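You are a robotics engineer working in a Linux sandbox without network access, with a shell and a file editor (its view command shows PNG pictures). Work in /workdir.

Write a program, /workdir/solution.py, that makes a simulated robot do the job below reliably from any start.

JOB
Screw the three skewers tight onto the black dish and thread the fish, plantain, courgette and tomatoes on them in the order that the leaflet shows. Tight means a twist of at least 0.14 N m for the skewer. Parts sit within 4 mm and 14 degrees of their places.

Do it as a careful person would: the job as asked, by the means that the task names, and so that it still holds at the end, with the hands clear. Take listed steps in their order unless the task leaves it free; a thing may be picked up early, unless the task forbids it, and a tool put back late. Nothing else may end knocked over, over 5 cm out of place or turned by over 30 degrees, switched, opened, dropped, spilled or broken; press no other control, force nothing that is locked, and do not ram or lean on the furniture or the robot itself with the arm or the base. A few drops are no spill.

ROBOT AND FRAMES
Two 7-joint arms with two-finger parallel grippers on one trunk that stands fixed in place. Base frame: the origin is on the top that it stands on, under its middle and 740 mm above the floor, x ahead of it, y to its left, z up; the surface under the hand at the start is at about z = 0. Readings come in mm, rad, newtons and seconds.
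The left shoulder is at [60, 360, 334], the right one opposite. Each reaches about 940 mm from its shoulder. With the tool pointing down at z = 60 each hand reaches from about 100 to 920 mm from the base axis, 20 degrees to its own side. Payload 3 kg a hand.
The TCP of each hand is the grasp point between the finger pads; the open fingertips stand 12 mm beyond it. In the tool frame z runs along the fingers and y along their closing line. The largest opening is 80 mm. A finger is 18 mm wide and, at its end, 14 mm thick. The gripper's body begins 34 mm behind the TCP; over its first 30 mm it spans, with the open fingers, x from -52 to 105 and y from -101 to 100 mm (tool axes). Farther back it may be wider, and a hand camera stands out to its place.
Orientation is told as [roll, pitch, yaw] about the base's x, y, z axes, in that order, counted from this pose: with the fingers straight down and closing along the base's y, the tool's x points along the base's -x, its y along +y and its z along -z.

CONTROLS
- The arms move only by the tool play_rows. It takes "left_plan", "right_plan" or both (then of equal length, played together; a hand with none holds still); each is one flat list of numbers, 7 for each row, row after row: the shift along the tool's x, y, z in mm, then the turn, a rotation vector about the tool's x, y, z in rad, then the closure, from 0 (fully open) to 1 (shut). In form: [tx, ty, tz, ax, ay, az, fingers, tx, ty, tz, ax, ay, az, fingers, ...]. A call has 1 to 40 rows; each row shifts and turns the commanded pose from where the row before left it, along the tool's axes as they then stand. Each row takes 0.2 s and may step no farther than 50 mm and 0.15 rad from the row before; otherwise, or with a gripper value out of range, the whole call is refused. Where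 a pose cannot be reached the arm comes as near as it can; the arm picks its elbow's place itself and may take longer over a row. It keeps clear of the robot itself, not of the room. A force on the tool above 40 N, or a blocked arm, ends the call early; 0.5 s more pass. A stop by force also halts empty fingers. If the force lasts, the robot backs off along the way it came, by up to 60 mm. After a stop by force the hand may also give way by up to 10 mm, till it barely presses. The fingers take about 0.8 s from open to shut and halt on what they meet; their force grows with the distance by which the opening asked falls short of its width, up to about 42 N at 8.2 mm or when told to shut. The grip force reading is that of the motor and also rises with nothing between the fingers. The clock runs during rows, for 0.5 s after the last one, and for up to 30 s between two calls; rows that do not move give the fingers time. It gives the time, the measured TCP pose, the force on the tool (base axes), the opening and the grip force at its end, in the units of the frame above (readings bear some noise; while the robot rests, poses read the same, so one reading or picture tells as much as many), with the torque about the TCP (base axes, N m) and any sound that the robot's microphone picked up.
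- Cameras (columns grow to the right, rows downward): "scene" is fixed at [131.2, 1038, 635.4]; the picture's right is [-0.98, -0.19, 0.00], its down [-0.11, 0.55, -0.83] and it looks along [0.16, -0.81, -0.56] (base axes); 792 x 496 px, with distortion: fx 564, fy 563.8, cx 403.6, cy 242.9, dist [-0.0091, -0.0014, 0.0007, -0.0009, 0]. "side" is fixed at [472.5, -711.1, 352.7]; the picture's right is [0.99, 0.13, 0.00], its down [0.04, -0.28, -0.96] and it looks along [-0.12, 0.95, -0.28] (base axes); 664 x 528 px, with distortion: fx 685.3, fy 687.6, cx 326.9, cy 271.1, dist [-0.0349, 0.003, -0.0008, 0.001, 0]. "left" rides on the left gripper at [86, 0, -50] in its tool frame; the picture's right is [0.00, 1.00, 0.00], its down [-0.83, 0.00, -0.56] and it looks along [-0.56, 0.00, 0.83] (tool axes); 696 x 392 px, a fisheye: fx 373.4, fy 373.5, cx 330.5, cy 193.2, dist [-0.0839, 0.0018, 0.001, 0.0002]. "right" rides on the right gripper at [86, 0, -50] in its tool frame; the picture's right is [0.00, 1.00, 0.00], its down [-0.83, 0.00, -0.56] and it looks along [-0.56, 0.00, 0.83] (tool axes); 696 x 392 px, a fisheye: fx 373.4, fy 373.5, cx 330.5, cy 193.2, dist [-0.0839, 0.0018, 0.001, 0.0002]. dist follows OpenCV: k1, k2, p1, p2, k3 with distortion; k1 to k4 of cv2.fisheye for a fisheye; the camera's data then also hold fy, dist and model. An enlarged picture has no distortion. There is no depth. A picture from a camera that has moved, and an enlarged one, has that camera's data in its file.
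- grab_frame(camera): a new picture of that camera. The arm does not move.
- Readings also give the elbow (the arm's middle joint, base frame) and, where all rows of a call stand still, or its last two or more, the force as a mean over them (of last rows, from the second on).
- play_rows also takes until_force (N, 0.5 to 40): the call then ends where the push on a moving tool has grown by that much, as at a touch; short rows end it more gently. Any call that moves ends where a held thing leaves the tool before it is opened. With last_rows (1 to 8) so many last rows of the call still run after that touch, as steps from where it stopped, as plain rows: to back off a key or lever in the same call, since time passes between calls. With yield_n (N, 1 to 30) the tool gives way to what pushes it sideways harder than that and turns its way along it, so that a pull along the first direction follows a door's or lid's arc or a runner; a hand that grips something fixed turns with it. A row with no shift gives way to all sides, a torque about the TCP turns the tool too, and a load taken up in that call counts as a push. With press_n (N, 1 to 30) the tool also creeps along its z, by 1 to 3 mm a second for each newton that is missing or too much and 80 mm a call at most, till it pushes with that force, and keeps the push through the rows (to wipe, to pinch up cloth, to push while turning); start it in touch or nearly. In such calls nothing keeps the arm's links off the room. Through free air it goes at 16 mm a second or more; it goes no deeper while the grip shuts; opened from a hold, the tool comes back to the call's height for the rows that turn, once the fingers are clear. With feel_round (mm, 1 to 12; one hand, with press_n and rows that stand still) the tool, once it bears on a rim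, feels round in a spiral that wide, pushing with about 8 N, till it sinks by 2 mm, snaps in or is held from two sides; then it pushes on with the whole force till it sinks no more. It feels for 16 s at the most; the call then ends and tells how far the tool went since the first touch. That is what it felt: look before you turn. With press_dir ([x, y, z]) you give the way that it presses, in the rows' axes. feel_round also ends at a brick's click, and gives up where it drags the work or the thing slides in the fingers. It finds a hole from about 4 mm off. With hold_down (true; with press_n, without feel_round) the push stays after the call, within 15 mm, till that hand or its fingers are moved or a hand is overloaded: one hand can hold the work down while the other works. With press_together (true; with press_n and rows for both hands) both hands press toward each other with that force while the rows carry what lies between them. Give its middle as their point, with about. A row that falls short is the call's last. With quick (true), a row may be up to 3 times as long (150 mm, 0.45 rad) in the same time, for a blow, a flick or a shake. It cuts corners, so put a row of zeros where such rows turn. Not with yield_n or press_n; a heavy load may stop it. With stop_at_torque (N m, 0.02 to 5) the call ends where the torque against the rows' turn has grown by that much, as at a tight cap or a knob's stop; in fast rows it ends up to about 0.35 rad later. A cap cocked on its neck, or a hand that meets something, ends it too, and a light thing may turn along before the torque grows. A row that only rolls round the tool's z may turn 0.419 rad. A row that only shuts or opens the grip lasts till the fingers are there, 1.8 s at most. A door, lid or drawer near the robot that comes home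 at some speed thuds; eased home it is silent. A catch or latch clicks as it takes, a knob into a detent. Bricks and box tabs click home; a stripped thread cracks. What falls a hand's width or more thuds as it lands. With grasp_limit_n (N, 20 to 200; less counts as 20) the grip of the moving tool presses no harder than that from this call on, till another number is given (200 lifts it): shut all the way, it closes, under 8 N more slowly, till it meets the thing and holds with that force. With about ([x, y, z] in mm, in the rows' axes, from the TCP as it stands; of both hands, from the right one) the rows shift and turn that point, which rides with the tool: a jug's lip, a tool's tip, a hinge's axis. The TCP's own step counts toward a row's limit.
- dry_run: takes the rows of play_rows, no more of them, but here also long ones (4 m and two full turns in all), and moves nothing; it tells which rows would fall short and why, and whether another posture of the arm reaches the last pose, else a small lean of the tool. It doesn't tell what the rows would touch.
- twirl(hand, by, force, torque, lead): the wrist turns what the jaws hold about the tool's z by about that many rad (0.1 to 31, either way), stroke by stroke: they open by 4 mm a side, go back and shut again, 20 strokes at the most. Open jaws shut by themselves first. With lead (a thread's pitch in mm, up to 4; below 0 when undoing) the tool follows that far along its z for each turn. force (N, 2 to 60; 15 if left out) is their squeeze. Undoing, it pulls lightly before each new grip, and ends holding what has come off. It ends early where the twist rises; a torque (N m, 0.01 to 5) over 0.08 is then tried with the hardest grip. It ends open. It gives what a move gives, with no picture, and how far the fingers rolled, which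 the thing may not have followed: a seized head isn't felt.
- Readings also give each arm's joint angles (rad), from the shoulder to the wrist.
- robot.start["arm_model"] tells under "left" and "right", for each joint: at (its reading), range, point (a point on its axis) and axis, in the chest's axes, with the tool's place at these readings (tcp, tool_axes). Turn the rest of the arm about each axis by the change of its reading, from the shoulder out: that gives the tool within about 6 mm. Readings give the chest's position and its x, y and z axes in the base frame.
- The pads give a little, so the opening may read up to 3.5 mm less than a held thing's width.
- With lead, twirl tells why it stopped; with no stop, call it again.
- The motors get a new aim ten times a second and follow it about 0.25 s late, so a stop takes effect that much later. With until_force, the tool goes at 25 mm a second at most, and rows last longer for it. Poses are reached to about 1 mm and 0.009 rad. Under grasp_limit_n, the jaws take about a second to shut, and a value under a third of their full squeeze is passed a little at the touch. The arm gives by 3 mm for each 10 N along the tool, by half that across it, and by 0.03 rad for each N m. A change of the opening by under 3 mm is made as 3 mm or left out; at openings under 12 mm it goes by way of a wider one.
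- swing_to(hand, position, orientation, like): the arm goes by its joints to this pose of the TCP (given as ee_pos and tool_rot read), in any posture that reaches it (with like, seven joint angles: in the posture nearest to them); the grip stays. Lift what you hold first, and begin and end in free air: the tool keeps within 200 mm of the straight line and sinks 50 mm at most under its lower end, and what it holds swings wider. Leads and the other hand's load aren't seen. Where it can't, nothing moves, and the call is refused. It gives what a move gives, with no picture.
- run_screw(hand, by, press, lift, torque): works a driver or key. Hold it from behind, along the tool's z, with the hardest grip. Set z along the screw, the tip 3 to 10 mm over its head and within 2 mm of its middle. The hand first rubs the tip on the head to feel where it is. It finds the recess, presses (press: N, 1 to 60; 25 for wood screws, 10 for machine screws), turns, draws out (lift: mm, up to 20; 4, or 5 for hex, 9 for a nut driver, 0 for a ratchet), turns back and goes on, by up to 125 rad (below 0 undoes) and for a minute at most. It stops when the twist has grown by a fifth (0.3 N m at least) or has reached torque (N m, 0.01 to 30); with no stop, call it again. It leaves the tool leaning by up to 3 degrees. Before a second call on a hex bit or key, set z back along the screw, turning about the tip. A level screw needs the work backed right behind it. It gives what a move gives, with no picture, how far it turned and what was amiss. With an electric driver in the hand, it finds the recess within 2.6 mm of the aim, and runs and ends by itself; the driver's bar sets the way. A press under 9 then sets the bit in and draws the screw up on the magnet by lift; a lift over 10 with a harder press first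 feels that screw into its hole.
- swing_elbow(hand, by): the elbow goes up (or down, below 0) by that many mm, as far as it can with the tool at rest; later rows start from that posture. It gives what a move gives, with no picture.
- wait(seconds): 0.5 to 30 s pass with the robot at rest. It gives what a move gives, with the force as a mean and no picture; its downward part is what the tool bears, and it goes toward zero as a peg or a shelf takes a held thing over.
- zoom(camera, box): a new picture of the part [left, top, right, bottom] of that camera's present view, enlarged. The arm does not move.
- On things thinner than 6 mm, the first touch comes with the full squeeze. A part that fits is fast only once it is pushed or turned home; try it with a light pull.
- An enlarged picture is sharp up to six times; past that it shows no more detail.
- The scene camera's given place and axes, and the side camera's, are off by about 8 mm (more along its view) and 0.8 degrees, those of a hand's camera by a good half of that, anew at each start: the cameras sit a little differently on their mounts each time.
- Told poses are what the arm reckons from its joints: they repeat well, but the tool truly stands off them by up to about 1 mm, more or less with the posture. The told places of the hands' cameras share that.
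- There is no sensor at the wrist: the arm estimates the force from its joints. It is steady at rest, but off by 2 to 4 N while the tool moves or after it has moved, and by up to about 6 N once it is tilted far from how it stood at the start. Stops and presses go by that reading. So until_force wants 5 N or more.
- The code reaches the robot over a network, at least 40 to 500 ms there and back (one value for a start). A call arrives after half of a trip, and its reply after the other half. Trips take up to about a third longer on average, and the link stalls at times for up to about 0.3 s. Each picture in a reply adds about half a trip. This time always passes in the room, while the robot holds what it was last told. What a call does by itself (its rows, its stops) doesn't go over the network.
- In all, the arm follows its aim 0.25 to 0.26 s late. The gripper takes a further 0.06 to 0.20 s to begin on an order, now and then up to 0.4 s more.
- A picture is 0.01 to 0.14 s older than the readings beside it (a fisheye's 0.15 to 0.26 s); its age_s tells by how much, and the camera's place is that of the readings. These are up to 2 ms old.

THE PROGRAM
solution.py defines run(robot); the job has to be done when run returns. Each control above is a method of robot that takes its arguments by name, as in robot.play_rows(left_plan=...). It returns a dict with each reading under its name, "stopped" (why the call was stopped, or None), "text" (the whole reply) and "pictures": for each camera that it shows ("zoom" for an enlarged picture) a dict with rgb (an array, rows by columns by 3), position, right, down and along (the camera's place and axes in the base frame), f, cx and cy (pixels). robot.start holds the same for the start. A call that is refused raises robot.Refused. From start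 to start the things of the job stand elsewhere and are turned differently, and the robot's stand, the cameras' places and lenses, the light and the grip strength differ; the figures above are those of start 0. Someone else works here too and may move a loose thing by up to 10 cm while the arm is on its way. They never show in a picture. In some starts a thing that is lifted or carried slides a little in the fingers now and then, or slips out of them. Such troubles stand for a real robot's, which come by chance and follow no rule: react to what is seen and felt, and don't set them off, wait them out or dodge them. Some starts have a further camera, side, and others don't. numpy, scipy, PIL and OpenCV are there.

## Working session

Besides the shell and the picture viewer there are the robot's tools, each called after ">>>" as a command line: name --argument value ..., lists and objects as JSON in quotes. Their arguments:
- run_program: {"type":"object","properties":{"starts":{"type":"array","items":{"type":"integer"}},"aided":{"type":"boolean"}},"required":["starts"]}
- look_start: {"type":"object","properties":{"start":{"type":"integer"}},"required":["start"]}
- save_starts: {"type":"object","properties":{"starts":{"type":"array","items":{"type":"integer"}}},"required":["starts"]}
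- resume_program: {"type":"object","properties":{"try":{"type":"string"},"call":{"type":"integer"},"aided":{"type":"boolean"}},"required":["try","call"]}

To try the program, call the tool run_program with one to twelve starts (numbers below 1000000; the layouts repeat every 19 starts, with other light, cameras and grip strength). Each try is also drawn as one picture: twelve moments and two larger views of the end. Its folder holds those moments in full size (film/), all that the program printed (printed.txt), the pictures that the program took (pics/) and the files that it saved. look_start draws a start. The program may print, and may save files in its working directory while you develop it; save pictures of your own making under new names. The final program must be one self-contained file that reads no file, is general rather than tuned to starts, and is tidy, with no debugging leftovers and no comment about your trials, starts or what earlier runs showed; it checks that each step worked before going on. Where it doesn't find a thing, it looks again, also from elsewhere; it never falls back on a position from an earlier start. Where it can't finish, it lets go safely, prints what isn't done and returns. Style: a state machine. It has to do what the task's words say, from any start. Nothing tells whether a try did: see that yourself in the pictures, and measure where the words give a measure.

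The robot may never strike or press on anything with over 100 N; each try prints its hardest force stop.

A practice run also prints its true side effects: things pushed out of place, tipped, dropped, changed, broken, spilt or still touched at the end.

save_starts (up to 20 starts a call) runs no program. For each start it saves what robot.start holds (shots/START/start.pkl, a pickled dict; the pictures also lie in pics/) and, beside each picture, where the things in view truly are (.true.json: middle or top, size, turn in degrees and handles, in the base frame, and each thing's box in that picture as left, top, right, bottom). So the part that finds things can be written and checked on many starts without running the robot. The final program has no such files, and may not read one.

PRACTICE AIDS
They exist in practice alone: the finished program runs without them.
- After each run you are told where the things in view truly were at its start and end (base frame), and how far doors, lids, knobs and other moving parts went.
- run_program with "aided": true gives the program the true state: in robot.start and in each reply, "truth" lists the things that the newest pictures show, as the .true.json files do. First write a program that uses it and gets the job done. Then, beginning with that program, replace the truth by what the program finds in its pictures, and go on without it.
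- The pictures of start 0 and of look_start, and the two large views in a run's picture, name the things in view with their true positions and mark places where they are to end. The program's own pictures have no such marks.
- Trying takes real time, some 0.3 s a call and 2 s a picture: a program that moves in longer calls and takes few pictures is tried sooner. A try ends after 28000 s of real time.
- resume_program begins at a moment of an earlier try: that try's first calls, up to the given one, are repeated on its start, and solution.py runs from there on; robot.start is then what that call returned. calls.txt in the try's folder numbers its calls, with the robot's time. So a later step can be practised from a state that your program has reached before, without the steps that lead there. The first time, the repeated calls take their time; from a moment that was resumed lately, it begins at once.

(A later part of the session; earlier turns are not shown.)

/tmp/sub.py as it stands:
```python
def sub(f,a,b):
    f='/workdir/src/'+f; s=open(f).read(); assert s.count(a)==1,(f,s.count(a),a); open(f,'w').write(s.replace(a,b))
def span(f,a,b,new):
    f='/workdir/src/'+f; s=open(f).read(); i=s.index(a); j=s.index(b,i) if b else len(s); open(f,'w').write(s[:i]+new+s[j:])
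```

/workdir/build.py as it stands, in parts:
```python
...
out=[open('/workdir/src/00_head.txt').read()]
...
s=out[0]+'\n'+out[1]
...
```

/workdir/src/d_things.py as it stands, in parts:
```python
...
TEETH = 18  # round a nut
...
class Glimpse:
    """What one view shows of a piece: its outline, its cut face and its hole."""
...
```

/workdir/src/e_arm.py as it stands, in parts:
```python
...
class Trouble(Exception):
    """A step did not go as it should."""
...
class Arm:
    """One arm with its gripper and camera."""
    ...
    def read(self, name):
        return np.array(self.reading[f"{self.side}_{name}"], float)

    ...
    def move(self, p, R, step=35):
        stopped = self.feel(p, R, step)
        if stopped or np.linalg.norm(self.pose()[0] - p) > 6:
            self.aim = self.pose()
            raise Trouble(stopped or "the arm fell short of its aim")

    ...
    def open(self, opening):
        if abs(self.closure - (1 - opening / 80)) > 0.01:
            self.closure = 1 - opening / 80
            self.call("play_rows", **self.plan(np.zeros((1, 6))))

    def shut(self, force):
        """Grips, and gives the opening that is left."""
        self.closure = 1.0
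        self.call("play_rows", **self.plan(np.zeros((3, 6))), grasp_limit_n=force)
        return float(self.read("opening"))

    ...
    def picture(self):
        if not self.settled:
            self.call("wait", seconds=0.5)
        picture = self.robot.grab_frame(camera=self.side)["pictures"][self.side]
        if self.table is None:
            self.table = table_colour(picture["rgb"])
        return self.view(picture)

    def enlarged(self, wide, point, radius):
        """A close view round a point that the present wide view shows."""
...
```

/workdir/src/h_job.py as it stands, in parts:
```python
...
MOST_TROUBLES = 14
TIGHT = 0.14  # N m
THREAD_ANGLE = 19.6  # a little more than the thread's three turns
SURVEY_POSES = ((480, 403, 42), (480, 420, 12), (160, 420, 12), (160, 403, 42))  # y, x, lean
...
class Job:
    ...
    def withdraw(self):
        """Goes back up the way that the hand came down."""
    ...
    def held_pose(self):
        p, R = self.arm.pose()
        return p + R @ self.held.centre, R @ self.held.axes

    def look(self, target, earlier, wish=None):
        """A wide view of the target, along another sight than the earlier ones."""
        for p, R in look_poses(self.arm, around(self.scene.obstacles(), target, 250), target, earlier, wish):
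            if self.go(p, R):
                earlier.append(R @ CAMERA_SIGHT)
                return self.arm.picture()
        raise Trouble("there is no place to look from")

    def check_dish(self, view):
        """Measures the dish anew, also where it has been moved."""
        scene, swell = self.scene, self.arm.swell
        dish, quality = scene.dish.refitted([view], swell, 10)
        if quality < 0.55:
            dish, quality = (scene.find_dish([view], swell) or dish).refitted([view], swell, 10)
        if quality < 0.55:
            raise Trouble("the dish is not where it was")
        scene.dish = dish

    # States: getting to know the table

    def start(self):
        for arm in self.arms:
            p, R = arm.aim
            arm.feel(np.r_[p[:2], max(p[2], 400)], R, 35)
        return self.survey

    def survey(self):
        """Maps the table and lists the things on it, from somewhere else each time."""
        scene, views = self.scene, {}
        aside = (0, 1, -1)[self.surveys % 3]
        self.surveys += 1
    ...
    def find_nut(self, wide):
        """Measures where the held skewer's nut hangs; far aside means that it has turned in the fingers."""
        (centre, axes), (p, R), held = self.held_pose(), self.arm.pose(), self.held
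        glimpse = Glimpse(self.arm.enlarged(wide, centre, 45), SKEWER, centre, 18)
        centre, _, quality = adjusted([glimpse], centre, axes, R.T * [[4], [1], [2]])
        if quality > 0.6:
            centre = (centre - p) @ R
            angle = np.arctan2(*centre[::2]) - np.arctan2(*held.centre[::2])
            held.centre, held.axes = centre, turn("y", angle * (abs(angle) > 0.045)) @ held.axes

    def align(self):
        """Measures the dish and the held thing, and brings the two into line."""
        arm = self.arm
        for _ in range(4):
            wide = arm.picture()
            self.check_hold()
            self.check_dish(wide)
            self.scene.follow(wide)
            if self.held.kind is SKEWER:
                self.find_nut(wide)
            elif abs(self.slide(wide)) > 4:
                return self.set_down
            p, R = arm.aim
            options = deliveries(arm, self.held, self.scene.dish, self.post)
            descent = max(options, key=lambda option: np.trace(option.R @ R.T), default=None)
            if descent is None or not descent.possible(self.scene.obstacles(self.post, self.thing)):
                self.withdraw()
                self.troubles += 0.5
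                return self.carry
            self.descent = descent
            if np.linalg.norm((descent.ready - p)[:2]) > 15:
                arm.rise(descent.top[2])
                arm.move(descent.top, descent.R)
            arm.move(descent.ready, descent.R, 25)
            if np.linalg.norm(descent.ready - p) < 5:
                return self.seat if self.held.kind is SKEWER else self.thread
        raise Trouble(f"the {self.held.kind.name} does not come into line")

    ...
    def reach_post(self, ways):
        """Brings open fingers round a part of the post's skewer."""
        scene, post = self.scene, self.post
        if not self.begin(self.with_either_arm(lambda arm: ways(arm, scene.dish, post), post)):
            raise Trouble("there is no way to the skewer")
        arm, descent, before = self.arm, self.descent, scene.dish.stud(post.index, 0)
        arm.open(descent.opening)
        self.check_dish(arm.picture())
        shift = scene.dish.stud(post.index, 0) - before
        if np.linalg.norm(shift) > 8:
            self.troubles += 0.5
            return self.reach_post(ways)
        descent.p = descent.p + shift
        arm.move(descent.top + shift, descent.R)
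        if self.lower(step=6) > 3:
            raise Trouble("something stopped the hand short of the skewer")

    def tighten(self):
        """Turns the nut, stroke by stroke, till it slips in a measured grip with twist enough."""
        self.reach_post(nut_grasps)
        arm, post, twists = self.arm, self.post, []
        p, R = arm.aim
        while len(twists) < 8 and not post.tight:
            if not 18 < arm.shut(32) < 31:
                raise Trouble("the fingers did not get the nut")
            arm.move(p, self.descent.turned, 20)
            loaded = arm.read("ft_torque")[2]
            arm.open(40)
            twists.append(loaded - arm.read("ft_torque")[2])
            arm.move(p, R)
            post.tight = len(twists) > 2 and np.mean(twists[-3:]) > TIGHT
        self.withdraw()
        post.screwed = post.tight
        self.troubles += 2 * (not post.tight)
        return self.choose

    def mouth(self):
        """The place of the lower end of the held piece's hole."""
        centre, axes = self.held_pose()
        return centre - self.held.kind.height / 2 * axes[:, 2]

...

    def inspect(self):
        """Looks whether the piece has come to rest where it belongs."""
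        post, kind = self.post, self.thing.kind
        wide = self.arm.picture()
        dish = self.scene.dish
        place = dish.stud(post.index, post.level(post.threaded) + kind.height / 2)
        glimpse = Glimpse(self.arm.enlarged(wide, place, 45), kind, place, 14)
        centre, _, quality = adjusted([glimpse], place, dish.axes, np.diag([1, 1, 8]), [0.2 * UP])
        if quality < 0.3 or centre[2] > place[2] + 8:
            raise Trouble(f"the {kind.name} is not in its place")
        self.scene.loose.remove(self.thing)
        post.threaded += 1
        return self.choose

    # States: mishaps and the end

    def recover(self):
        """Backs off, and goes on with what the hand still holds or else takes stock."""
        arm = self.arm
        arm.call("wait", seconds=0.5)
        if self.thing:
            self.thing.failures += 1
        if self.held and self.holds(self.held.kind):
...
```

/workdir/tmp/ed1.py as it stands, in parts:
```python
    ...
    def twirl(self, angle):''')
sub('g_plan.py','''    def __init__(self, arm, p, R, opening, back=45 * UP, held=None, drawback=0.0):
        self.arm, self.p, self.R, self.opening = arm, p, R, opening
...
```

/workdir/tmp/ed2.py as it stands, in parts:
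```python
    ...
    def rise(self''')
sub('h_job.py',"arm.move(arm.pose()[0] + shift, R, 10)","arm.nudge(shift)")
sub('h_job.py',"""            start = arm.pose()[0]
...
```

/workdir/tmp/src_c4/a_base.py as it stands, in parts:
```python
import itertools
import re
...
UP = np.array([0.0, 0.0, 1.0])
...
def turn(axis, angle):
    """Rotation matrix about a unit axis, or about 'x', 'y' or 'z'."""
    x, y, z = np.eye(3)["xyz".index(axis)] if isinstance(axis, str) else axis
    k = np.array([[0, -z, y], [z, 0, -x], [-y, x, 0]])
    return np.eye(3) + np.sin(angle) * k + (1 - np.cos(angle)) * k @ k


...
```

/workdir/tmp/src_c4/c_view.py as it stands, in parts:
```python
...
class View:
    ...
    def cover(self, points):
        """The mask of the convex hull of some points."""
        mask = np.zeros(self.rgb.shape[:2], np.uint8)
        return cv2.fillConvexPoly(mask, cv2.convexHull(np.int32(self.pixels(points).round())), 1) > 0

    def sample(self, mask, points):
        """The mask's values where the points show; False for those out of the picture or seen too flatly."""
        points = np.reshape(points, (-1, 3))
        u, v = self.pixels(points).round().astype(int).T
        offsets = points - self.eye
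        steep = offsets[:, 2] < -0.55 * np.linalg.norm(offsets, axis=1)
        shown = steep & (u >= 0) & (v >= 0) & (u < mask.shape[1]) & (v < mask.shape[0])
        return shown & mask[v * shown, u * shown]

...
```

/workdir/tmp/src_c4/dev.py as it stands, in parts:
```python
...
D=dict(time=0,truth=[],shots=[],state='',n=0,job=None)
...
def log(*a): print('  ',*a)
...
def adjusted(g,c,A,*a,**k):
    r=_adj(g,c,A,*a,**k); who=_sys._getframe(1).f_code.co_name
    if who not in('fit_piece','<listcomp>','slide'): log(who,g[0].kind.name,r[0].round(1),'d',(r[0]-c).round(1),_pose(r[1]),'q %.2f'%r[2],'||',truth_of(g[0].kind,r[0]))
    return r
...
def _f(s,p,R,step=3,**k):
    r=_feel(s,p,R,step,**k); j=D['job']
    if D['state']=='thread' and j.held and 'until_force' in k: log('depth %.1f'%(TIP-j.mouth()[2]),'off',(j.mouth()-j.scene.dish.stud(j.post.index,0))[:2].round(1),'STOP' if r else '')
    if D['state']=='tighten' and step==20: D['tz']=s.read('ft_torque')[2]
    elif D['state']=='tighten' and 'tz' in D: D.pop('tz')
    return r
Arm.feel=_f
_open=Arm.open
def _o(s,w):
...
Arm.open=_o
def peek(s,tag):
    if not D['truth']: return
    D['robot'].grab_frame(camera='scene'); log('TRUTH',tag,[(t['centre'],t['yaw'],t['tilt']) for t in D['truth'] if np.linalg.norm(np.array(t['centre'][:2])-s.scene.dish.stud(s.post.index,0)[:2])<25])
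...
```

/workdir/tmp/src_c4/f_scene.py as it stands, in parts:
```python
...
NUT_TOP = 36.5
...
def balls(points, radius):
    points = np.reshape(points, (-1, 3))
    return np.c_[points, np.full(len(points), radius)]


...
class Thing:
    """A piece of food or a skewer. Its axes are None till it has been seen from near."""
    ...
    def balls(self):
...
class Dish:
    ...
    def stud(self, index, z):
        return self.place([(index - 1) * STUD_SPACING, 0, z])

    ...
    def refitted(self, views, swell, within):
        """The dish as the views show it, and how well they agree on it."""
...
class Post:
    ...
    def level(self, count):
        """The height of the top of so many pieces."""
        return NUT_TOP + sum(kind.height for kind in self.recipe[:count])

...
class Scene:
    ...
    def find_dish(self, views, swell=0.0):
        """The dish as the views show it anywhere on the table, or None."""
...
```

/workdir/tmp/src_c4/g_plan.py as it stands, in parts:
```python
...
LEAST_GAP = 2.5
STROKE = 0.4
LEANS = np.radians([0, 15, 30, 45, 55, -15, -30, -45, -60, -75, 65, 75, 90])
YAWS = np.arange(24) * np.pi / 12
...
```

```bash
cd /workdir/tmp; cat > ed3.py <<'EOF'
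from sub import *
sub('g_plan.py',"STROKE = 0.4\n","STROKE = np.pi / TEETH  # half a tooth: a nut that follows the fingers looks most unlike before\n")
sub('h_job.py',"TIGHT = 0.14  # N m\n","NUT_GRIP = 32  # N; from 12 N on, the fingers slip round the nut only at a twist above 0.14 N m\n")
span('h_job.py','    def tighten(self)','    def mouth(','''    def tighten(self):
        """Turns the nut, stroke by stroke, till its teeth show that it stands while the firm grip slips round it."""
        self.reach_post(nut_grasps)
        arm, post, teeth = self.arm, self.post, []
        (p, R), nut = arm.aim, self.scene.dish.stud(post.index, NUT_TOP)
        for stroke in range(10):
            if not 18 < arm.shut(NUT_GRIP) < 31 or arm.read("gripper_force") < 12:
                raise Trouble("the fingers did not get the nut")
            arm.move(p, self.descent.turned, 20)
            arm.open(34)
            arm.move(p, R)
            if stroke > 1:
                teeth.append(knurl(arm.enlarged(arm.picture(), nut, 22), nut))
            post.tight = len(teeth) > 1 and np.cos(teeth[-1] - teeth[-2]).mean() > 0.4
            if post.tight:
                break
        self.withdraw()
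        post.screwed = post.tight
        self.troubles += 2 * (not post.tight)
        return self.choose

''')
sub('c_view.py','''    def sample(self''','''    def without(self, bodies):
        """This view with what some bodies hide left out."""
        view = copy.copy(self)
        for points in bodies:
            view.open = view.open & ~ndimage.binary_dilation(self.cover(points), iterations=8)
        return view

    def sample(self''')
sub('a_base.py',"import itertools","import copy\nimport itertools")
span('h_job.py','    def check_dish(','    # States: getting to know','''    def check_dish(self, view):
        """Measures the dish anew; False where it is not as it was, and had to be looked for."""
        scene, swell = self.scene, self.arm.swell
        hiding = [post.balls(scene.dish)[:, :3] for post in scene.posts]
        if self.held:
            hiding.append(Thing(self.held.kind, *self.held_pose()).balls()[:, :3])
        dish, quality = scene.dish.refitted([view.without(hiding)], swell, 10)
        if quality > 0.4 and np.linalg.norm(dish.stud(0, 0) - scene.dish.stud(0, 0)) < 8:
            scene.dish = dish
            return True
        self.withdraw()
        self.troubles += 0.5
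        sights, views = [], []
        for _ in range(4):
            views.append(self.look(dish.stud(1, 15), sights))
            dish, quality = (scene.find_dish(views, swell) or dish).refitted(views, swell, 10)
            if quality > 0.5 and len(views) > 1:
                scene.dish = dish
                return False
        raise Trouble("the dish is not to be seen")

''')
sub('h_job.py','''            self.check_dish(wide)
''','''            if not self.check_dish(wide):
                return self.carry
''')
sub('h_job.py','''        self.check_dish(arm.picture())
        shift = scene.dish.stud(post.index, 0) - before
        if np.linalg.norm(shift) > 8:
            self.troubles += 0.5
            return self.reach_post(ways)
''','''        if not self.check_dish(arm.picture()):
            return self.reach_post(ways)
        shift = scene.dish.stud(post.index, 0) - before
''')
sub('h_job.py','''        centre, _, quality = adjusted([glimpse], centre, axes, R.T * [[4], [1], [2]])
        if quality > 0.6:
            centre = (centre - p) @ R
            angle = np.arctan2(*centre[::2]) - np.arctan2(*held.centre[::2])
            held.centre, held.axes = centre, turn("y", angle * (abs(angle) > 0.045)) @ held.axes
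''','''        aside = [4 * np.cross(R[:, 1], axes[:, 2]), R[:, 1]]
        for shifts in (aside, [*aside, 4 * axes[:, 2]]):
            found, _, quality = adjusted([glimpse], centre, axes, shifts)
            if quality > 0.6:
                found = (found - p) @ R
                angle = np.arctan2(*found[::2]) - np.arctan2(*held.centre[::2])
                held.centre, held.axes = found, turn("y", angle * (abs(angle) > 0.045)) @ held.axes
                return
''')
span('h_job.py','    def inspect(','    # States: mishaps','''    def inspect(self):
        """Looks whether the piece has come to rest where it belongs."""
        post, kind, dish = self.post, self.thing.kind, self.scene.dish
        place, sights = dish.stud(post.index, post.level(post.threaded) + kind.height / 2), []
        for looks in range(3):
            wide = self.look(place, sights) if looks else self.arm.picture()
            glimpse = Glimpse(self.arm.enlarged(wide, place, 45), kind, place, 14)
            centre, _, quality = adjusted([glimpse], place, dish.axes, np.diag([1, 1, 8]), [0.2 * UP])
            if quality > 0.3 and np.linalg.norm(centre - place) < 8:
                self.scene.loose.remove(self.thing)
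                post.threaded += 1
                return self.choose
        raise Trouble(f"the {kind.name} is not in its place")

''')
sub('dev.py','''    if D['state']=='tighten' and step==20: D['tz']=s.read('ft_torque')[2]
    elif D['state']=='tighten' and 'tz' in D: D.pop('tz')
''','')
span('dev.py','_open=Arm.open','def peek(','''_kn=knurl
def knurl(v,c):
    k=_kn(v,c); log('knurl','%.2f'%np.cos(k-D.get('k',k)).mean(),[t['yaw'] for t in D['truth'] if np.linalg.norm(np.array(t['centre'][:2])-c[:2])<6 and t['centre'][2]>50]); D['k']=k; return k
''')
EOF
python ed3.py; cd ..; python build.py dev
```

```text
1726 lines
```

>>> run_program --starts '[21,3]' --aided true

```text
start 21: the program ran to its end; ended at 1417 s after 932 calls; force stops 0; side effects: none; picture: runs/031_start21/film.png
truly, at the start (base frame, mm): skewer dish middle [355.0, -92.0, 15.0], turned -89.0 degrees; plantain slice middle [459.0, 296.0, 11.0], turned 58.0 degrees; fish chunk middle [329.0, 205.0, 25.0], turned -153.0 degrees; courgette slice middle [427.0, -544.0, 9.0], turned 116.0 degrees; cherry tomato middle [487.0, -375.0, 26.0], turned 80.0 degrees; courgette slice middle [186.0, -401.0, 9.0], turned -113.0 degrees; cherry tomato middle [498.0, -488.0, 14.0], turned -172.0 degrees; plantain slice middle [526.0, -137.0, 11.0], turned 52.0 degrees; fish chunk middle [481.0, 37.0, 17.0], turned 20.0 degrees; fish chunk middle [456.0, -81.0, 13.0], turned 154.0 degrees; courgette slice middle [227.0, -103.0, 9.0], turned 160.0 degrees; cherry tomato middle [503.0, -230.0, 14.0], turned 117.0 degrees; plantain slice middle [228.0, -18.0, 11.0], turned -52.0 degrees; skewer middle [285.0, -455.0, 85.0], turned -99.0 degrees; skewer middle [359.0, -467.0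, 85.0], turned -99.0 degrees; skewer middle [433.0, -479.0, 85.0], turned -99.0 degrees
truly, at the end (base frame, mm): skewer dish middle [357.0, -90.0, 15.0], turned -89.0 degrees; plantain slice middle [459.0, 296.0, 11.0], turned 58.0 degrees; fish chunk middle [329.0, 205.0, 25.0], turned -153.0 degrees; courgette slice middle [357.0, -78.0, 45.0], turned -92.0 degrees; cherry tomato middle [487.0, -375.0, 26.0], turned 80.0 degrees; courgette slice middle [186.0, -401.0, 9.0], turned -113.0 degrees; cherry tomato middle [498.0, -488.0, 14.0], turned -172.0 degrees; plantain slice middle [355.0, -3.0, 47.0], turned -16.0 degrees; fish chunk middle [481.0, 37.0, 17.0], turned 20.0 degrees; fish chunk middle [359.0, -152.0, 49.0], turned -85.0 degrees; courgette slice middle [227.0, -103.0, 9.0], turned 160.0 degrees; cherry tomato middle [503.0, -230.0, 14.0], turned 117.0 degrees; plantain slice middle [228.0, -18.0, 11.0], turned -52.0 degrees; skewer middle [359.0, -152.0, 91.0], turned -68.0 degrees; skewer middle [356.0, -3.0, 91.0], turned -23.0 degrees; skewer middle [357.0, -78.0, 91.0], turned -10.0 degrees
pick: there is no way to take the fish
pick: there is no way to take the fish
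pick: there is no way to take the fish
pick: there is no way to take the fish
pick: there is no way to take the fish
pick: there is no way to take the fish
pick: there is no way to take the fish
pick: there is no way to take the fish
pick: there is no way to take the fish
pick: there is no way to take the fish
pick: there is no way to take the fish
pick: there is no way to take the fish
pick: there is no way to take the fish
pick: there is no way to take the fish
Not done: skewer 1 lacks fish, courgette, tomato.
Not done: skewer 2 lacks tomato, plantain, fish.
Not done: skewer 3 lacks courgette, tomato, plantain.

start 3: the program ran to its end; ended at 1842 s after 1220 calls; force stops 0; side effects: none; picture: runs/031_start3/film.png
truly, at the start (base frame, mm): skewer dish middle [233.0, -106.0, 15.0], turned -89.0 degrees; plantain slice middle [370.0, 160.0, 23.0], turned -148.0 degrees; fish chunk middle [491.0, 10.0, 13.0], turned 55.0 degrees; courgette slice middle [431.0, -182.0, 15.0], turned 179.0 degrees; cherry tomato middle [194.0, -394.0, 14.0], turned -76.0 degrees; courgette slice middle [449.0, -75.0, 9.0], turned -37.0 degrees; cherry tomato middle [522.0, -468.0, 14.0], turned 45.0 degrees; plantain slice middle [316.0, 300.0, 11.0], turned -52.0 degrees; fish chunk middle [180.0, 57.0, 17.0], turned 175.0 degrees; fish chunk middle [145.0, 223.0, 13.0], turned 128.0 degrees; courgette slice middle [575.0, -293.0, 16.0], turned -169.0 degrees; cherry tomato middle [522.0, -142.0, 14.0], turned -86.0 degrees; plantain slice middle [225.0, 317.0, 11.0], turned -115.0 degrees; skewer middle [374.0, -384.0, 85.0], turned -84.0 degrees; skewer middle [449.0, -376.0, 85.0], turned -84.0 degrees; skewer middle [524.0, -368.0, 85.0],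 turned -84.0 degrees
truly, at the end (base frame, mm): skewer dish middle [234.0, -106.0, 15.0], turned -89.0 degrees; plantain slice middle [234.0, -18.0, 47.0], turned -157.0 degrees; fish chunk middle [235.0, -169.0, 49.0], turned -92.0 degrees; courgette slice middle [235.0, -169.0, 70.0], turned -96.0 degrees; cherry tomato middle [194.0, -394.0, 14.0], turned -76.0 degrees; courgette slice middle [234.0, -94.0, 45.0], turned -40.0 degrees; cherry tomato middle [234.0, -168.0, 92.0], turned 164.0 degrees; plantain slice middle [233.0, -93.0, 92.0], turned 56.0 degrees; fish chunk middle [232.0, -19.0, 70.0], turned 93.0 degrees; fish chunk middle [145.0, 223.0, 13.0], turned 128.0 degrees; courgette slice middle [233.0, -18.0, 91.0], turned 75.0 degrees; cherry tomato middle [233.0, -94.0, 67.0], turned -133.0 degrees; plantain slice middle [225.0, 317.0, 11.0], turned -115.0 degrees; skewer middle [235.0, -168.0, 91.0], turned -67.0 degrees; skewer middle [234.0, -93.0, 91.0], turned -10.0 degrees; skewer middle [233.0, -18.0, 91.0], turned -10.0 degrees
pick: there is no way to take the fish
pick: there is no way to take the fish
pick: there is no way to take the fish
pick: there is no way to take the fish
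pick: there is no way to take the fish
pick: there is no way to take the fish
pick: there is no way to take the fish
pick: there is no way to take the fish
pick: there is no way to take the fish
pick: there is no way to take the fish
pick: there is no way to take the fish
pick: there is no way to take the fish
pick: there is no way to take the fish
pick: there is no way to take the fish
Not done: skewer 1 lacks tomato.
Not done: skewer 2 lacks fish.
Not done: skewer 3 lacks plantain.
```

```bash
cd /workdir; tmp/lg 031_start21 0 420 | grep -v "^ #.*'uf': 8\|^ dish\|^ fit" | tail -120
```

```text
 descent right [359. -468. 133.] yaw -15 lean 15 roll 0 (([-26.5, 0. , 99. ]), ([0.26, 0. , -0.97]))
 pick skewer [357.4 -466.1 30.5] d [-1.2 1.7 0. ] tilt 0 yaw 0 q 0.70 || err [-1.6 0.9 -0.5] tilt 0 yaw -99.0
 #148 {'lim': 200} [358.2, -466.6, 132.2] F [-1.4, 0.8, -0.1] Tz -0.02 op 5.0 24.4 
== #150 t=288 carry right ('skewer', ([358., -467., 30.]), 0)
 descent right [354. -6. 138.] yaw 46 lean 15 roll 0 (([-26.2, 0. , 98.3]), ([0.26, 0. , -0.97]))
== #151 t=291 align right ('skewer', ([358., -467., 30.]), 0)
 find_nut skewer [352.1 -4.9 228. ] d [-1.1 0.7 0. ] tilt 0 yaw 61 q 0.89 || err [-1.9 0.1 0. ] tilt 0 yaw -38.0
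 find_nut skewer [353.2 -5.9 58.8] d [-0.2 0.1 0. ] tilt 0 yaw 61 q 0.87 || err [-1.8 0.1 -0.2] tilt 0 yaw -38.0
== #159 t=297 seat right ('skewer', ([358., -467., 30.]), 0)
 #160 {'uf': 6} [354.9, -5.5, 141.1] F [-2.1, 0.6, 0.2] Tz 0.18 op 4.8 24.3 TOUCH11
== #163 t=303 screw right 
 descent right [354. -5. 142.] yaw 45 lean 0 roll 0 None
 #169 {'lim': 200} [354.9, -5.5, 142.1] F [-0.4, 1.3, 0.0] Tz 0.09 op 4.8 24.0 
 #170 twirl {} [355.8, -5.0, 138.8] F [-1.3, -2.4, 0.5] Tz 0.05 op 12.0 0.1 fingers rolled: 17.279 | strokes: 7
 TRUTH twirl [([356.0, -5.0, 91.0], 55.0, 0)]
 #172 twirl {} [355.2, -4.5, 138.3] F [-0.7, 0.6, -0.4] Tz -0.06 op 12.0 0.2 fingers rolled: 2.321 | strokes: 3
 TRUTH twirl [([356.0, -4.0, 91.0], -16.0, 0)]
== #176 t=399 tighten right 
 descent right [355. -6. 37.] yaw 151 lean 40 roll -7 None
 #183 {'lim': 32} [355.6, -5.8, 38.3] F [0.6, -0.3, -1.9] Tz 0.04 op 25.0 24.2 
 #187 {'lim': 32} [354.8, -5.6, 38.3] F [-0.1, -0.4, 1.2] Tz 0.26 op 25.4 24.4 
 #191 {'lim': 32} [355.7, -5.7, 38.5] F [-1.6, -1.2, -2.5] Tz -0.01 op 25.2 24.1 
 knurl skewer [355.8 -6.3 36.5] d [0.2 -0.3 0. ] tilt 0 yaw 0 q 0.81 || err [0.8 -2.3 -0.5] tilt 0 yaw -23.0
 knurl -0.01 [-23.0]
 #198 {'lim': 32} [355.2, -5.6, 38.4] F [0.5, 2.2, -1.6] Tz -0.07 op 25.2 23.7 
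 knurl skewer [355.6 -6.3 36.5] d [0.1 -0.3 0. ] tilt 0 yaw 0 q 0.80 || err [0.6 -2.3 -0.5] tilt 0 yaw -23.0
 knurl 0.87 [-23.0]
 TRUTH tighten [([355.0, -4.0, 91.0], -23.0, 0)]
== #207 t=440 locate right ('skewer', ([287., -455., 30.]), 2)
== #216 t=450 pick right ('skewer', ([285., -456., 30.]), 2)
 descent right [285. -456. 133.] yaw -30 lean 30 roll 0 (([-51.2, 0. , 88.8]), ([0.5 , 0. , -0.87]))
 pick skewer [283.3 -453.8 30.5] d [-1.3 2.1 0. ] tilt 0 yaw 0 q 0.73 || err [-1.7 1.2 -0.5] tilt 0 yaw -99.0
 #223 {'lim': 200} [284.0, -454.4, 132.6] F [-0.4, 1.9, -2.1] Tz 0.06 op 5.0 24.0 
== #225 t=466 carry right ('skewer', ([284., -455., 30.]), 2)
 descent right [357. -153. 139.] yaw 1 lean 30 roll 0 (([-51.2, 0. , 88.3]), ([0.5 , 0. , -0.87]))
== #226 t=469 align right ('skewer', ([284., -455., 30.]), 2)
 find_nut skewer [357. -151.3 227.8] d [0.1 1.3 0. ] tilt 0 yaw 31 q 0.89 || err [-2. 1.7 -0.2] tilt 0 yaw -69.0
 find_nut skewer [356.6 -153.6 58.4] d [-0.5 -0.1 -0. ] tilt 0 yaw 31 q 0.88 || err [-1.4 1.4 -0.6] tilt 0 yaw -69.0
== #234 t=475 seat right ('skewer', ([284., -455., 30.]), 2)
 #235 {'uf': 6} [357.0, -154.1, 141.6] F [-1.8, 1.9, 0.9] Tz 0.28 op 5.0 24.2 TOUCH11
== #238 t=481 screw right 
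 descent right [357. -152. 142.] yaw 30 lean 0 roll 0 None
 #244 {'lim': 200} [357.9, -152.7, 142.3] F [0.0, -3.5, 0.6] Tz 0.17 op 4.8 23.9 
 #245 twirl {} [357.4, -153.7, 138.4] F [-0.5, 1.5, 0.6] Tz 0.09 op 12.0 0.0 fingers rolled: 17.453 | strokes: 7
 TRUTH twirl [([357.0, -153.0, 91.0], 12.0, 0)]
 #247 twirl {} [356.7, -154.0, 138.0] F [-0.1, 2.2, -0.5] Tz 0.03 op 12.0 0.2 fingers rolled: 2.147 | strokes: 3
 TRUTH twirl [([357.0, -154.0, 91.0], -47.0, 0)]
== #251 t=577 tighten right 
 descent right [357. -152. 37.] yaw -44 lean 40 roll 7 None
 #258 {'lim': 32} [356.0, -152.2, 37.9] F [-1.2, -2.6, 1.4] Tz -0.03 op 25.2 24.2 
 #262 {'lim': 32} [356.2, -152.2, 38.0] F [0.0, -0.5, 0.3] Tz 0.0 op 25.2 24.0 
 #266 {'lim': 32} [356.3, -152.3, 38.0] F [-0.1, -1.0, -0.3] Tz 0.02 op 24.7 24.4 
 knurl skewer [357.3 -151.3 36.5] d [1. 0.4 0. ] tilt 0 yaw 0 q 0.38 || err [-1.7 1.7 -0.5] tilt 0 yaw -68.0
 knurl 0.22 [-68.0]
 #273 {'lim': 32} [356.3, -152.0, 38.1] F [-1.8, 1.1, -0.1] Tz 0.06 op 25.0 24.3 
 knurl skewer [357.6 -151.2 36.5] d [1.4 0.5 0. ] tilt 0 yaw 0 q 0.43 || err [-1.4 1.8 -0.5] tilt 0 yaw -68.0
 knurl 0.76 [-68.0]
 TRUTH tighten [([359.0, -153.0, 91.0], -68.0, 0)]
== #282 t=616 locate right ('plantain', ([525., -137., 20.]), 0)
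== #291 t=624 pick right ('plantain', ([526., -137., 10.]), 0)
 descent right [526. -137. 16.] yaw 10 lean 0 roll 0 (([0., 0., 6.]), ([0., 0., -1.]))
 pick plantain [524.2 -136.2 10.5] d [-1.9 0.3 0. ] tilt 0 yaw -20 q 0.91 || err [-1.8 0.8 -0.5] tilt 0 yaw 52.0
 #298 {'lim': 20} [525.2, -136.2, 16.8] F [-3.9, -0.6, -0.2] Tz 0.07 op 40.3 18.1 
== #300 t=638 carry right ('plantain', ([525., -136., 10.]), 0)
 descent right [354. -5. 134.] yaw -59 lean 0 roll 0 (([0.1, 0. , 6.3]), ([0., 0., -1.]))
== #301 t=642 align right ('plantain', ([525., -136., 10.]), 0)
 slide -0.4 grip 40.3 18.1 err [-0.4 0.4 -0.5] tilt 0 yaw -17.0
 slide -0.6 grip 40.3 18.0 err [-0.7 0.2 -0.1] tilt 0 yaw -17.0
== #307 t=646 thread right ('plantain', ([525., -136., 10.]), 0)
 #309 {'uf': 6} [356.1, -3.1, 168.3] F [-1.0, 1.1, 0.1] Tz 0.14 op 40.3 17.5 
 depth 11.5 off [0.4 0.1] 
 #310 {'uf': 6} [355.8, -3.3, 133.2] F [-0.2, 1.0, -1.2] Tz 0.08 op 40.3 17.8 
 depth 46.6 off [0.1 -0.1] 
== #313 t=656 inspect right ('plantain', ([525., -136., 10.]), 0)
 inspect plantain [354.9 -1.8 50.1] d [-0.8 1.3 3.1] tilt 0 yaw -87 q 0.93 || err [-1.1 1.2 3.1] tilt 0 yaw -16.0
 TRUTH inspect [([356.0, -3.0, 47.0], -16.0, 0), ([356.0, -3.0, 91.0], -23.0, 0)]
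== #317 t=658 locate right ('courgette', ([425., -543., 20.]), 1)
== #326 t=667 pick right ('courgette', ([427., -543., 8.]), 1)
 descent right [427. -543. 14.] yaw -102 lean 0 roll 0 (([0., 0., 6.]), ([0., 0., -1.]))
 pick courgette [427.3 -542.9 8.5] d [0.1 0.5 0. ] tilt 0 yaw 108 q 0.85 || err [0.3 1.1 -0.5] tilt 0 yaw 116.0
 #333 {'lim': 20} [427.4, -543.7, 14.6] F [-1.1, 0.2, 0.3] Tz 0.11 op 41.0 18.4 
== #335 t=681 carry right ('courgette', ([427., -543., 8.]), 1)
 descent right [357. -76. 134.] yaw 46 lean 0 roll 0 (([0.5, 0. , 6.1]), ([0., 0., -1.]))
== #336 t=684 align right ('courgette', ([427., -543., 8.]), 1)
 slide -0.4 grip 41.0 17.9 err [-0.9 -1.1 -0.2] tilt 0 yaw -96.0
 slide -0.7 grip 41.0 18.2 err [-0.9 -1. -0.5] tilt 0 yaw -96.0
== #342 t=689 thread right ('courgette', ([427., -543., 8.]), 1)
 #345 {'uf': 6} [356.4, -77.2, 166.2] F [-0.1, -0.3, 0.2] Tz 0.09 op 41.0 18.0 
 depth 11.4 off [-0.1 -0.2] 
 #346 {'uf': 6} [356.4, -77.6, 133.3] F [-1.0, -2.1, -1.6] Tz 0.03 op 41.0 17.9 
 depth 44.3 off [-0.1 -0.6] 
 #347 {} [356.8, -76.5, 133.3] F [-1.8, -1.1, -0.7] Tz 0.04 op 57.1 0.1 heard: thud
== #349 t=700 inspect right ('courgette', ([427., -543., 8.]), 1)
 inspect courgette [355. -78.9 48.9] d [-1.1 -1.4 3.9] tilt 0 yaw -89 q 0.87 || err [-2. 0.1 3.9] tilt 0 yaw -91.0
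 TRUTH inspect [([358.0, -90.0, 15.0], -89.0, 0), ([357.0, -79.0, 45.0], -91.0, 0), ([357.0, -78.0, 91.0], -10.0, 0)]
== #353 t=701 locate right ('fish', ([454., -81., 20.]), 2)
== #370 t=723 pick right ('fish', ([455., -80., 12.]), 2)
 descent right [455. -80. 18.] yaw -25 lean 15 roll 0 (([-1.6, 0. , 5.8]), ([0.26, 0. , -0.97]))
 pick fish [455.4 -80. 12.5] d [0.6 0.4 0. ] tilt 0 yaw 155 q 0.87 || err [-0.6 1. -0.5] tilt 0 yaw 154.0
 #377 {'lim': 20} [455.2, -80.1, 18.1] F [-1.4, -0.6, 0.2] Tz 0.09 op 31.2 18.2 
== #379 t=738 carry right ('fish', ([455., -80., 12.]), 2)
 descent right [358. -151. 134.] yaw 91 lean 15 roll 0 (([-1.4, 0. , 5.4]), ([0.26, 0. , -0.97]))
== #380 t=741 align right ('fish', ([455., -80., 12.]), 2)
 slide -0.5 grip 31.2 17.9 err [-0.3 -1. -0.1] tilt 0 yaw -90.0
 slide -0.1 grip 31.2 17.8 err [-0.3 -1. 0.2] tilt 0 yaw -90.0
== #386 t=745 thread right ('fish', ([455., -80., 12.]), 2)
 #388 {'uf': 6} [357.8, -152.7, 171.1] F [1.6, -3.2, 0.5] Tz 0.08 op 31.2 17.4 
 depth 10.0 off [0.3 -1.2] 
 #389 {'uf': 6} [358.0, -152.9, 135.5] F [1.6, -0.7, 1.1] Tz 0.18 op 31.0 17.9 
 depth 45.6 off [0.5 -1.4] 
== #392 t=756 inspect right ('fish', ([455., -80., 12.]), 2)
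 inspect fish [357.4 -152.4 49.5] d [-0.2 -0.8 0.5] tilt 0 yaw -83 q 0.69 || err [-1.6 -0.4 0.5] tilt 0 yaw -85.0
 TRUTH inspect [([359.0, -152.0, 49.0], -85.0, 0), ([359.0, -152.0, 91.0], -68.0, 0)]
== #396 t=757 locate right ('fish', ([479., 37., 20.]), 0)
== #413 t=778 pick right ('fish', ([480., 37., 18.]), 0)
 no descent
pick: there is no way to take the fish
== #413 t=778 recover right ('fish', ([480., 37., 18.]), 0)
== #414 t=779 survey right ('fish', ([480., 37., 18.]), 0)
 [('fish', 328, 205), ('fish', 479, 38), ('plan', 457, 296), ('plan', 227, -18), ('cour', 227, -103), ('cour', 186, -401), ('toma', 486, -375), ('toma', 499, -227), ('tom
```

View /workdir/runs/031_start21/film.png

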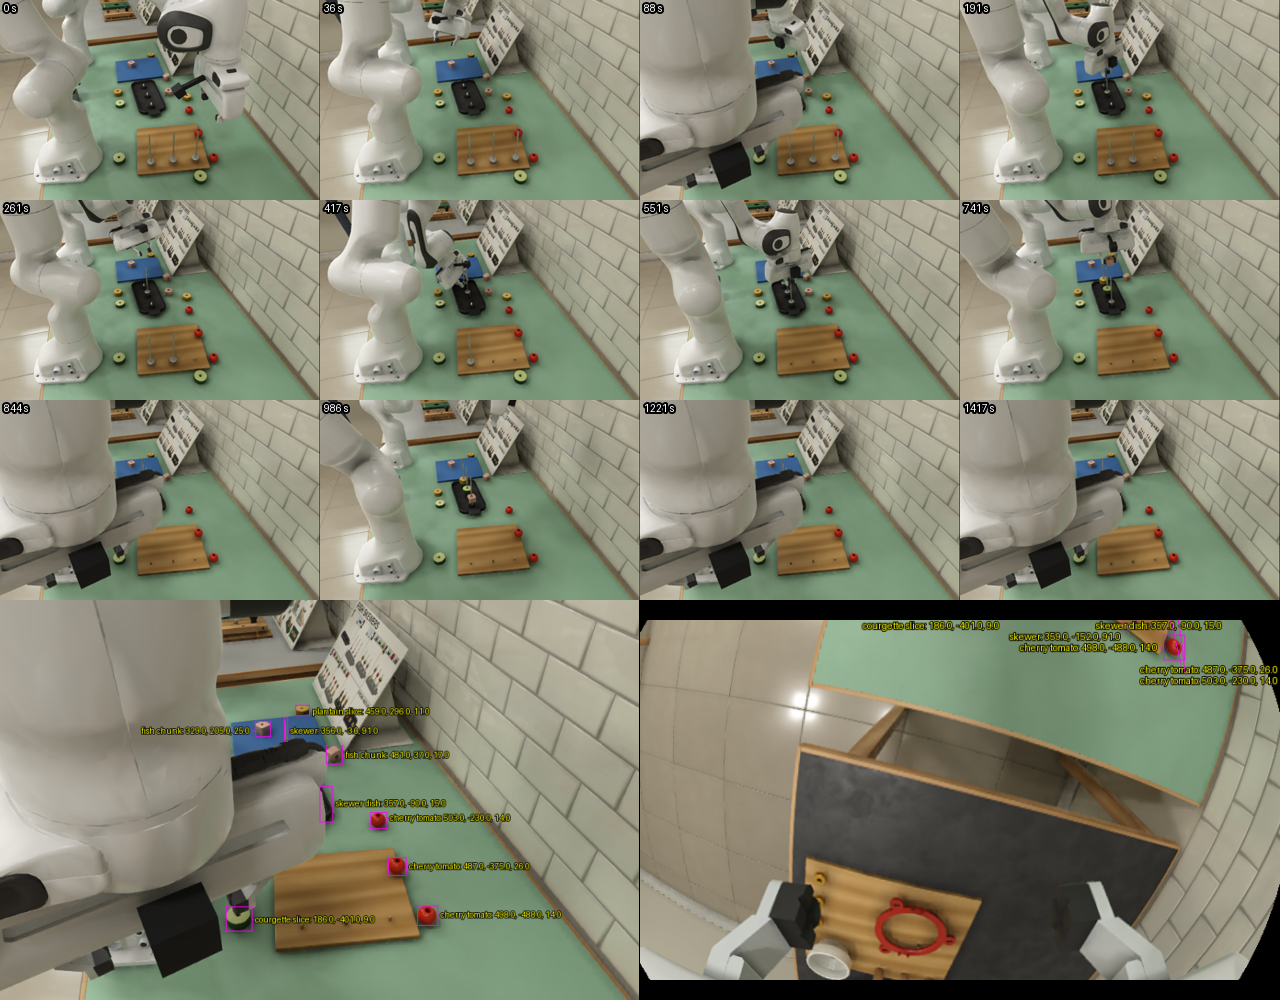

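```bash
cd /workdir; ls tmp/*.py tmp/*.pkl | tr '\n' ' '; tmp/lg 031_start21 396 413; tmp/lg 031_start3 0 2000 | grep -A8 "locate.*fish" | tail -12; grep -n "eased\|depth.*STOP\|thread:\|set_down" runs/031_start3/log.txt | cut -c1-120; for f in tmp/t5.py tmp/t6.py tmp/t7.py tmp/t8.py; do echo "--$f"; head -c 1500 $f; done
```

```text
tmp/cal.pkl tmp/cal_all.pkl tmp/cal_frame.pkl tmp/col.py tmp/collect.py tmp/data.py tmp/dishfit.py tmp/e1.py tmp/e2.py tmp/e3.py tmp/e4.py tmp/ed1.py tmp/ed2.py tmp/ed3.py tmp/geo.py tmp/mont.py tmp/sh.py tmp/sub.py tmp/summ.py tmp/t1.py tmp/t10.py tmp/t11.py tmp/t12.py tmp/t2.py tmp/t3.py tmp/t4.py tmp/t5.py tmp/t6.py tmp/t7.py tmp/t8.py tmp/t9.py tmp/zm.py == #396 t=757 locate right ('fish', ([479., 37., 20.]), 0)
 fit 2 [479.5 37.1 17.1] tilt 89 yaw -156 q 0.92 || err [-1.5 0.1 0.1] tilt 90 yaw 20.0
 fit 3 [479.6 37.1 17.7] tilt 90 yaw -158 q 0.88 || err [-1.4 0.1 0.7] tilt 90 yaw 20.0
 fit 4 [479.8 37. 17.7] tilt 90 yaw -160 q 0.75 || err [-1.2 -0. 0.7] tilt 90 yaw 20.0
== #413 t=778 pick right ('fish', ([480., 37., 18.]), 0)
 no descent
pick: there is no way to take the fish
== #413 t=778 recover right ('fish', ([480., 37., 18.]), 0)
== #1177 t=1781 recover right ('fish', ([145., 224., 12.]), 1)
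== #1178 t=1783 survey right ('fish', ([145., 224., 12.]), 1)
--
== #1204 t=1819 locate right ('fish', ([145., 223., 20.]), 1)
 fit 2 [145.1 223.7 12.9] tilt 4 yaw 39 q 0.85 || err [0.1 0.7 -0.1] tilt 0 yaw 128.0
 REFUSED swing_to it found no way there; nothing moved [230. 272. 235.]
 fit 3 [144.9 223.6 13.4] tilt 6 yaw 39 q 0.77 || err [-0.1 0.6 0.4] tilt 0 yaw 128.0
== #1217 t=1834 pick right ('fish', ([145., 224., 12.]), 1)
 no descent
pick: there is no way to take the fish
== #1217 t=1834 recover right ('fish', ([145., 224., 12.]), 1)
== #1218 t=1836 finish right ('fish', ([145., 224., 12.]), 1)
182:== #381 t=728 cpu=13 set_down left ('fish', array([490.,  11.,  12.]), 2)
220:== #443 t=828 cpu=18 set_down right ('fish', array([180.,  57.,  16.]), 0)
256:   eased 1 33.20 33.5 2.0
314:   depth 7.4 off [0.6 0.5] STOP
326:   eased 1 33.20 32.6 4.0
340:   depth 23.6 off [ 0.  -0.3] STOP
--tmp/t5.py
from t2 import views,glob,sheet,sys,CAL
from d_things import *
S=[];ims=[]
for r in sorted(glob.glob('runs/01[45]_*')):
    d=views(r)
    for s in d['shots']:
        if s['tag']=='dish' and s['kind']=='zoom' and s['pic']['along'][2]<-0.99:
            v=View(s['pic'],s['R'],s['mount'],s['T']); x=CAL[(r,s['hand'])]; o=[]
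            g=cv2.GaussianBlur(v.rgb[...,1].astype(np.float32),(0,0),4)
            for k in(-1,0,1):
                P=np.array([x[0]+75*k*np.cos(x[2]),x[1]+75*k*np.sin(x[2]),29]); m=v.circle(P,7)
                w=np.clip(g*m-0.7*(g*m).max(),0,None); Q=v.at_height(ndimage.center_of_mass(w)[::-1],28.5)[0]
                o+=list((turn('z',-x[2])@(Q-[x[0],x[1],0]))[:2])
            S.append(o)
    # orthophoto
    G=np.stack([*np.mgrid[-100:900:2,-800:800:2],np.zeros((500,800))],-1).reshape(-1,3)
    V=[View(s['pic'],s['R'],s['mount'],s['T']) for s in d['shots'] if s['kind']!='zoom']
    tab=np.zeros(len(G))
    for v in V:
        u=v.pixels(G).round().astype(int); ok=(u>=0).all(1)&(u[:,0]<696)&(u[:,1]<392)&(np.linalg.norm(G-v.eye,axis=1)<750)
        tab[ok]+=v.masks['table'][u[ok,1],u[ok,0]]
    m=(tab.reshape(500,800)>=2); m=cv2.morphologyEx(m.astype(np.uint8),cv2.MORPH_OPEN,np.ones((7,7)))
    xs,ys=np.nonzero(m); print(r[-2:],'x',xs.min()*2-100,np.percentile(xs,99.9)*2-100,'y',np.percentile(ys,[0.1,99.9])*2-800)
    im=np.dstack([m*200]*3).astype(np.uint8); im[::50,::4]=(255,0,0); im[::4,::50]=(255,0,0); ims.append(im)
print(np.median(S,0).round(2),np.--tmp/t6.py
from t2 import views,glob,sheet,sys,CAL
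from g_plan import *
import time
R3=((PLANTAIN,FISH,COURGETTE,TOMATO),)*3
N={'fish':FISH,'plan':PLANTAIN,'cour':COURGETTE,'cher':TOMATO,'skew':SKEWER}
def mk(s):
    v=View(s['pic'],s['R'],s['mount'],s['T']); padded=finger_boxes(80)+[[-3],[3]]
    v.open=~np.any([v.cover(s['p']+b@s['R'].T) for b in corners(padded)],axis=0); return v
ims=[]
for r in sorted(glob.glob('runs/01[45]_*')):
    d=views(r); V=[mk(s) for s in d['shots'] if s['tag']=='survey']
    t0=time.time(); sc=Scene(R3); sc.map_table(V); sc.dish=sc.find_dish(V); sc.find_things(V)
    T=[t for t in d['truth'] if t['size'][0]<60]; e=[]
    for t in T:
        c=[np.linalg.norm(k.centre[:2]-t['centre'][:2]) for k in sc.loose if k.kind is N[t['name'][:4]]]
        e.append(min(c,default=999))
        if e[-1]>12: print('   miss',t['name'],t['centre'],round(e[-1]))
    print(r[-2:],'dish',(sc.dish.numbers-CAL[(r,'left')][:3]).round(2),len(sc.loose),'err',np.round(np.median(e),1),'t %.1f'%(time.time()-t0),len(sc.obstacles()))
    im=np.zeros(FLOOR.shape[:2]+(3,),np.uint8); im[sc.table]=60; im[sc.bare]=(0,110,0); im[sc.wood]=(200,120,0); im[sc.leaflet]=255
    for b in sc.obstacles():
        i,j=np.round((b[:2]-FLOOR[0,0])/CELL).astype(int)
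        if 0<=i<im.shape[0] and not sc.wood[i,j] and not sc.leaflet[i,j]: im[i,j]=(0,80,255)
    for k in sc.loose: cv2.circle(im,tuple(int(a) for a in ((k.centre[:2]-FLOOR[0,0])/CELL)[::-1]),4,(255,0,0),1)
    for k in free_spots(sc,sc.obstac--tmp/t7.py
from t2 import views,glob,sheet,sys
from d_things import *
import pickle
ims=[];lab=[];rows=[]
for r in sorted(glob.glob('runs/01[45]_*')):
    d=views(r)
    for t in d['truth']:
        S=[s for s in d['shots'] if s['kind']=='zoom' and s['tag']==t['name']+' %d %d'%tuple(t['centre'][:2])]
        if t['name'][:4]!='fish' or len(S)<2: continue
        G=[Glimpse(View(s['pic'],s['R'],s['mount'],s['T']),FISH,np.array(t['centre'])+[2,-2,1]) for s in S]
        c,A,q=fit_piece(G)
        ny=turn('z',np.radians(t['yaw']))@[0,-1,0]
        for g in G:
            v=g.view; im=v.rgb.copy(); txt=''
            for k in range(4):
                B=A@turn('z',k*np.pi/2); n=-B[:,1]; inc=n@unit(v.eye-c-16.5*n)
                if inc>0.15:
                    P=c+np.array([(x,-16.8,z) for x in np.linspace(-9,9,7) for z in np.linspace(-7,7,5)])@B.T
                    u=v.pixels(P).round().astype(int); pink=v.masks['fish'][u[:,1],u[:,0]].mean()
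                    col=v.rgb[u[:,1],u[:,0]].mean(0)/d['shots'][0]['T']*0+v.rgb[u[:,1],u[:,0]].mean(0)/S[0]['T']; col/=col.sum()
                    skin=n@ny>0.7 if not t['tilt'] else None
                    rows.append((skin,inc,pink,col[0]-col[1],col[2]))
                    for a in u[::2]: cv2.circle(im,tuple(map(int,a)),3,(0,255,255) if skin else (255,255,0),-1)
                    if skin: txt='S'
            if txt: ims.append(im[150:550,150:550]); lab.append(r[-2:])
for sk in (True,False,None):
    print(sk); print(' '.join('(%.2f %.2f | %--tmp/t8.py
from t2 import views,glob,sheet,sys
from g_plan import *
import pickle
s=pickle.load(open('shots/0/start.pkl','rb')); K=Kinematics(s['arm_model']['right'],np.array(s['chest position']))
print(K.low.round(2),K.high.round(2))
p,R,pts,_=K.forward(np.r_[0,DRAWN_IN,0]); print('drawn in',p.round(),R.round(2).tolist(),pts.round()[3:].tolist())
for z in (15,60,133,160,200,235,330):
  o=[]
  for lean in (0,15,30,45):
    ok=[r for r in range(100,950,5) if K.posture(np.array([60+r,-360,z]),hand_axes(0,np.radians(lean))) is not None]
    o.append((ok[0],ok[-1]))
  free=[]
  for r in range(150,320,10):
    for s3 in (0.7,1.4,-0.7,-1.4):
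        if K.solve(np.array([60+r,-360,z]),hand_axes(0),np.array([-s3,0.8,s3,2.7,-s3/2,1,0]),margin=0.05) is not None: free.append(r); break
  print(z,o,free[:1])
E2=[]
for r in sorted(glob.glob('runs/01[45]_*')):
    d=views(r)
    for t in d['truth']:
        S=[s for s in d['shots'] if s['kind']=='zoom' and s['tag']==t['name']+' %d %d'%tuple(t['centre'][:2])]
        if t['name']!='skewer' or len(S)<2: continue
        c0=np.r_[t['centre'][:2],30.5]
        G=[Glimpse(View(s['pic'],s['R'],s['mount'],s['T']),SKEWER,c0+[2,-2,0]) for s in S]
        if not all(g.found for g in G): print('nf',r,t['centre'],[g.found for g in G]); continue
        f=lambda x: np.concatenate([g.misfit(x,np.eye(3)) for g in G])
        x=fit(f,c0+[2,-2,0],[5,5,2]); E2.append([*(x-c0),agreement(f(x))])
print(len(E2),np.mean(E2,0).round(2),np.std(E2,0).round(2),np.abs(E2).max(0)
```

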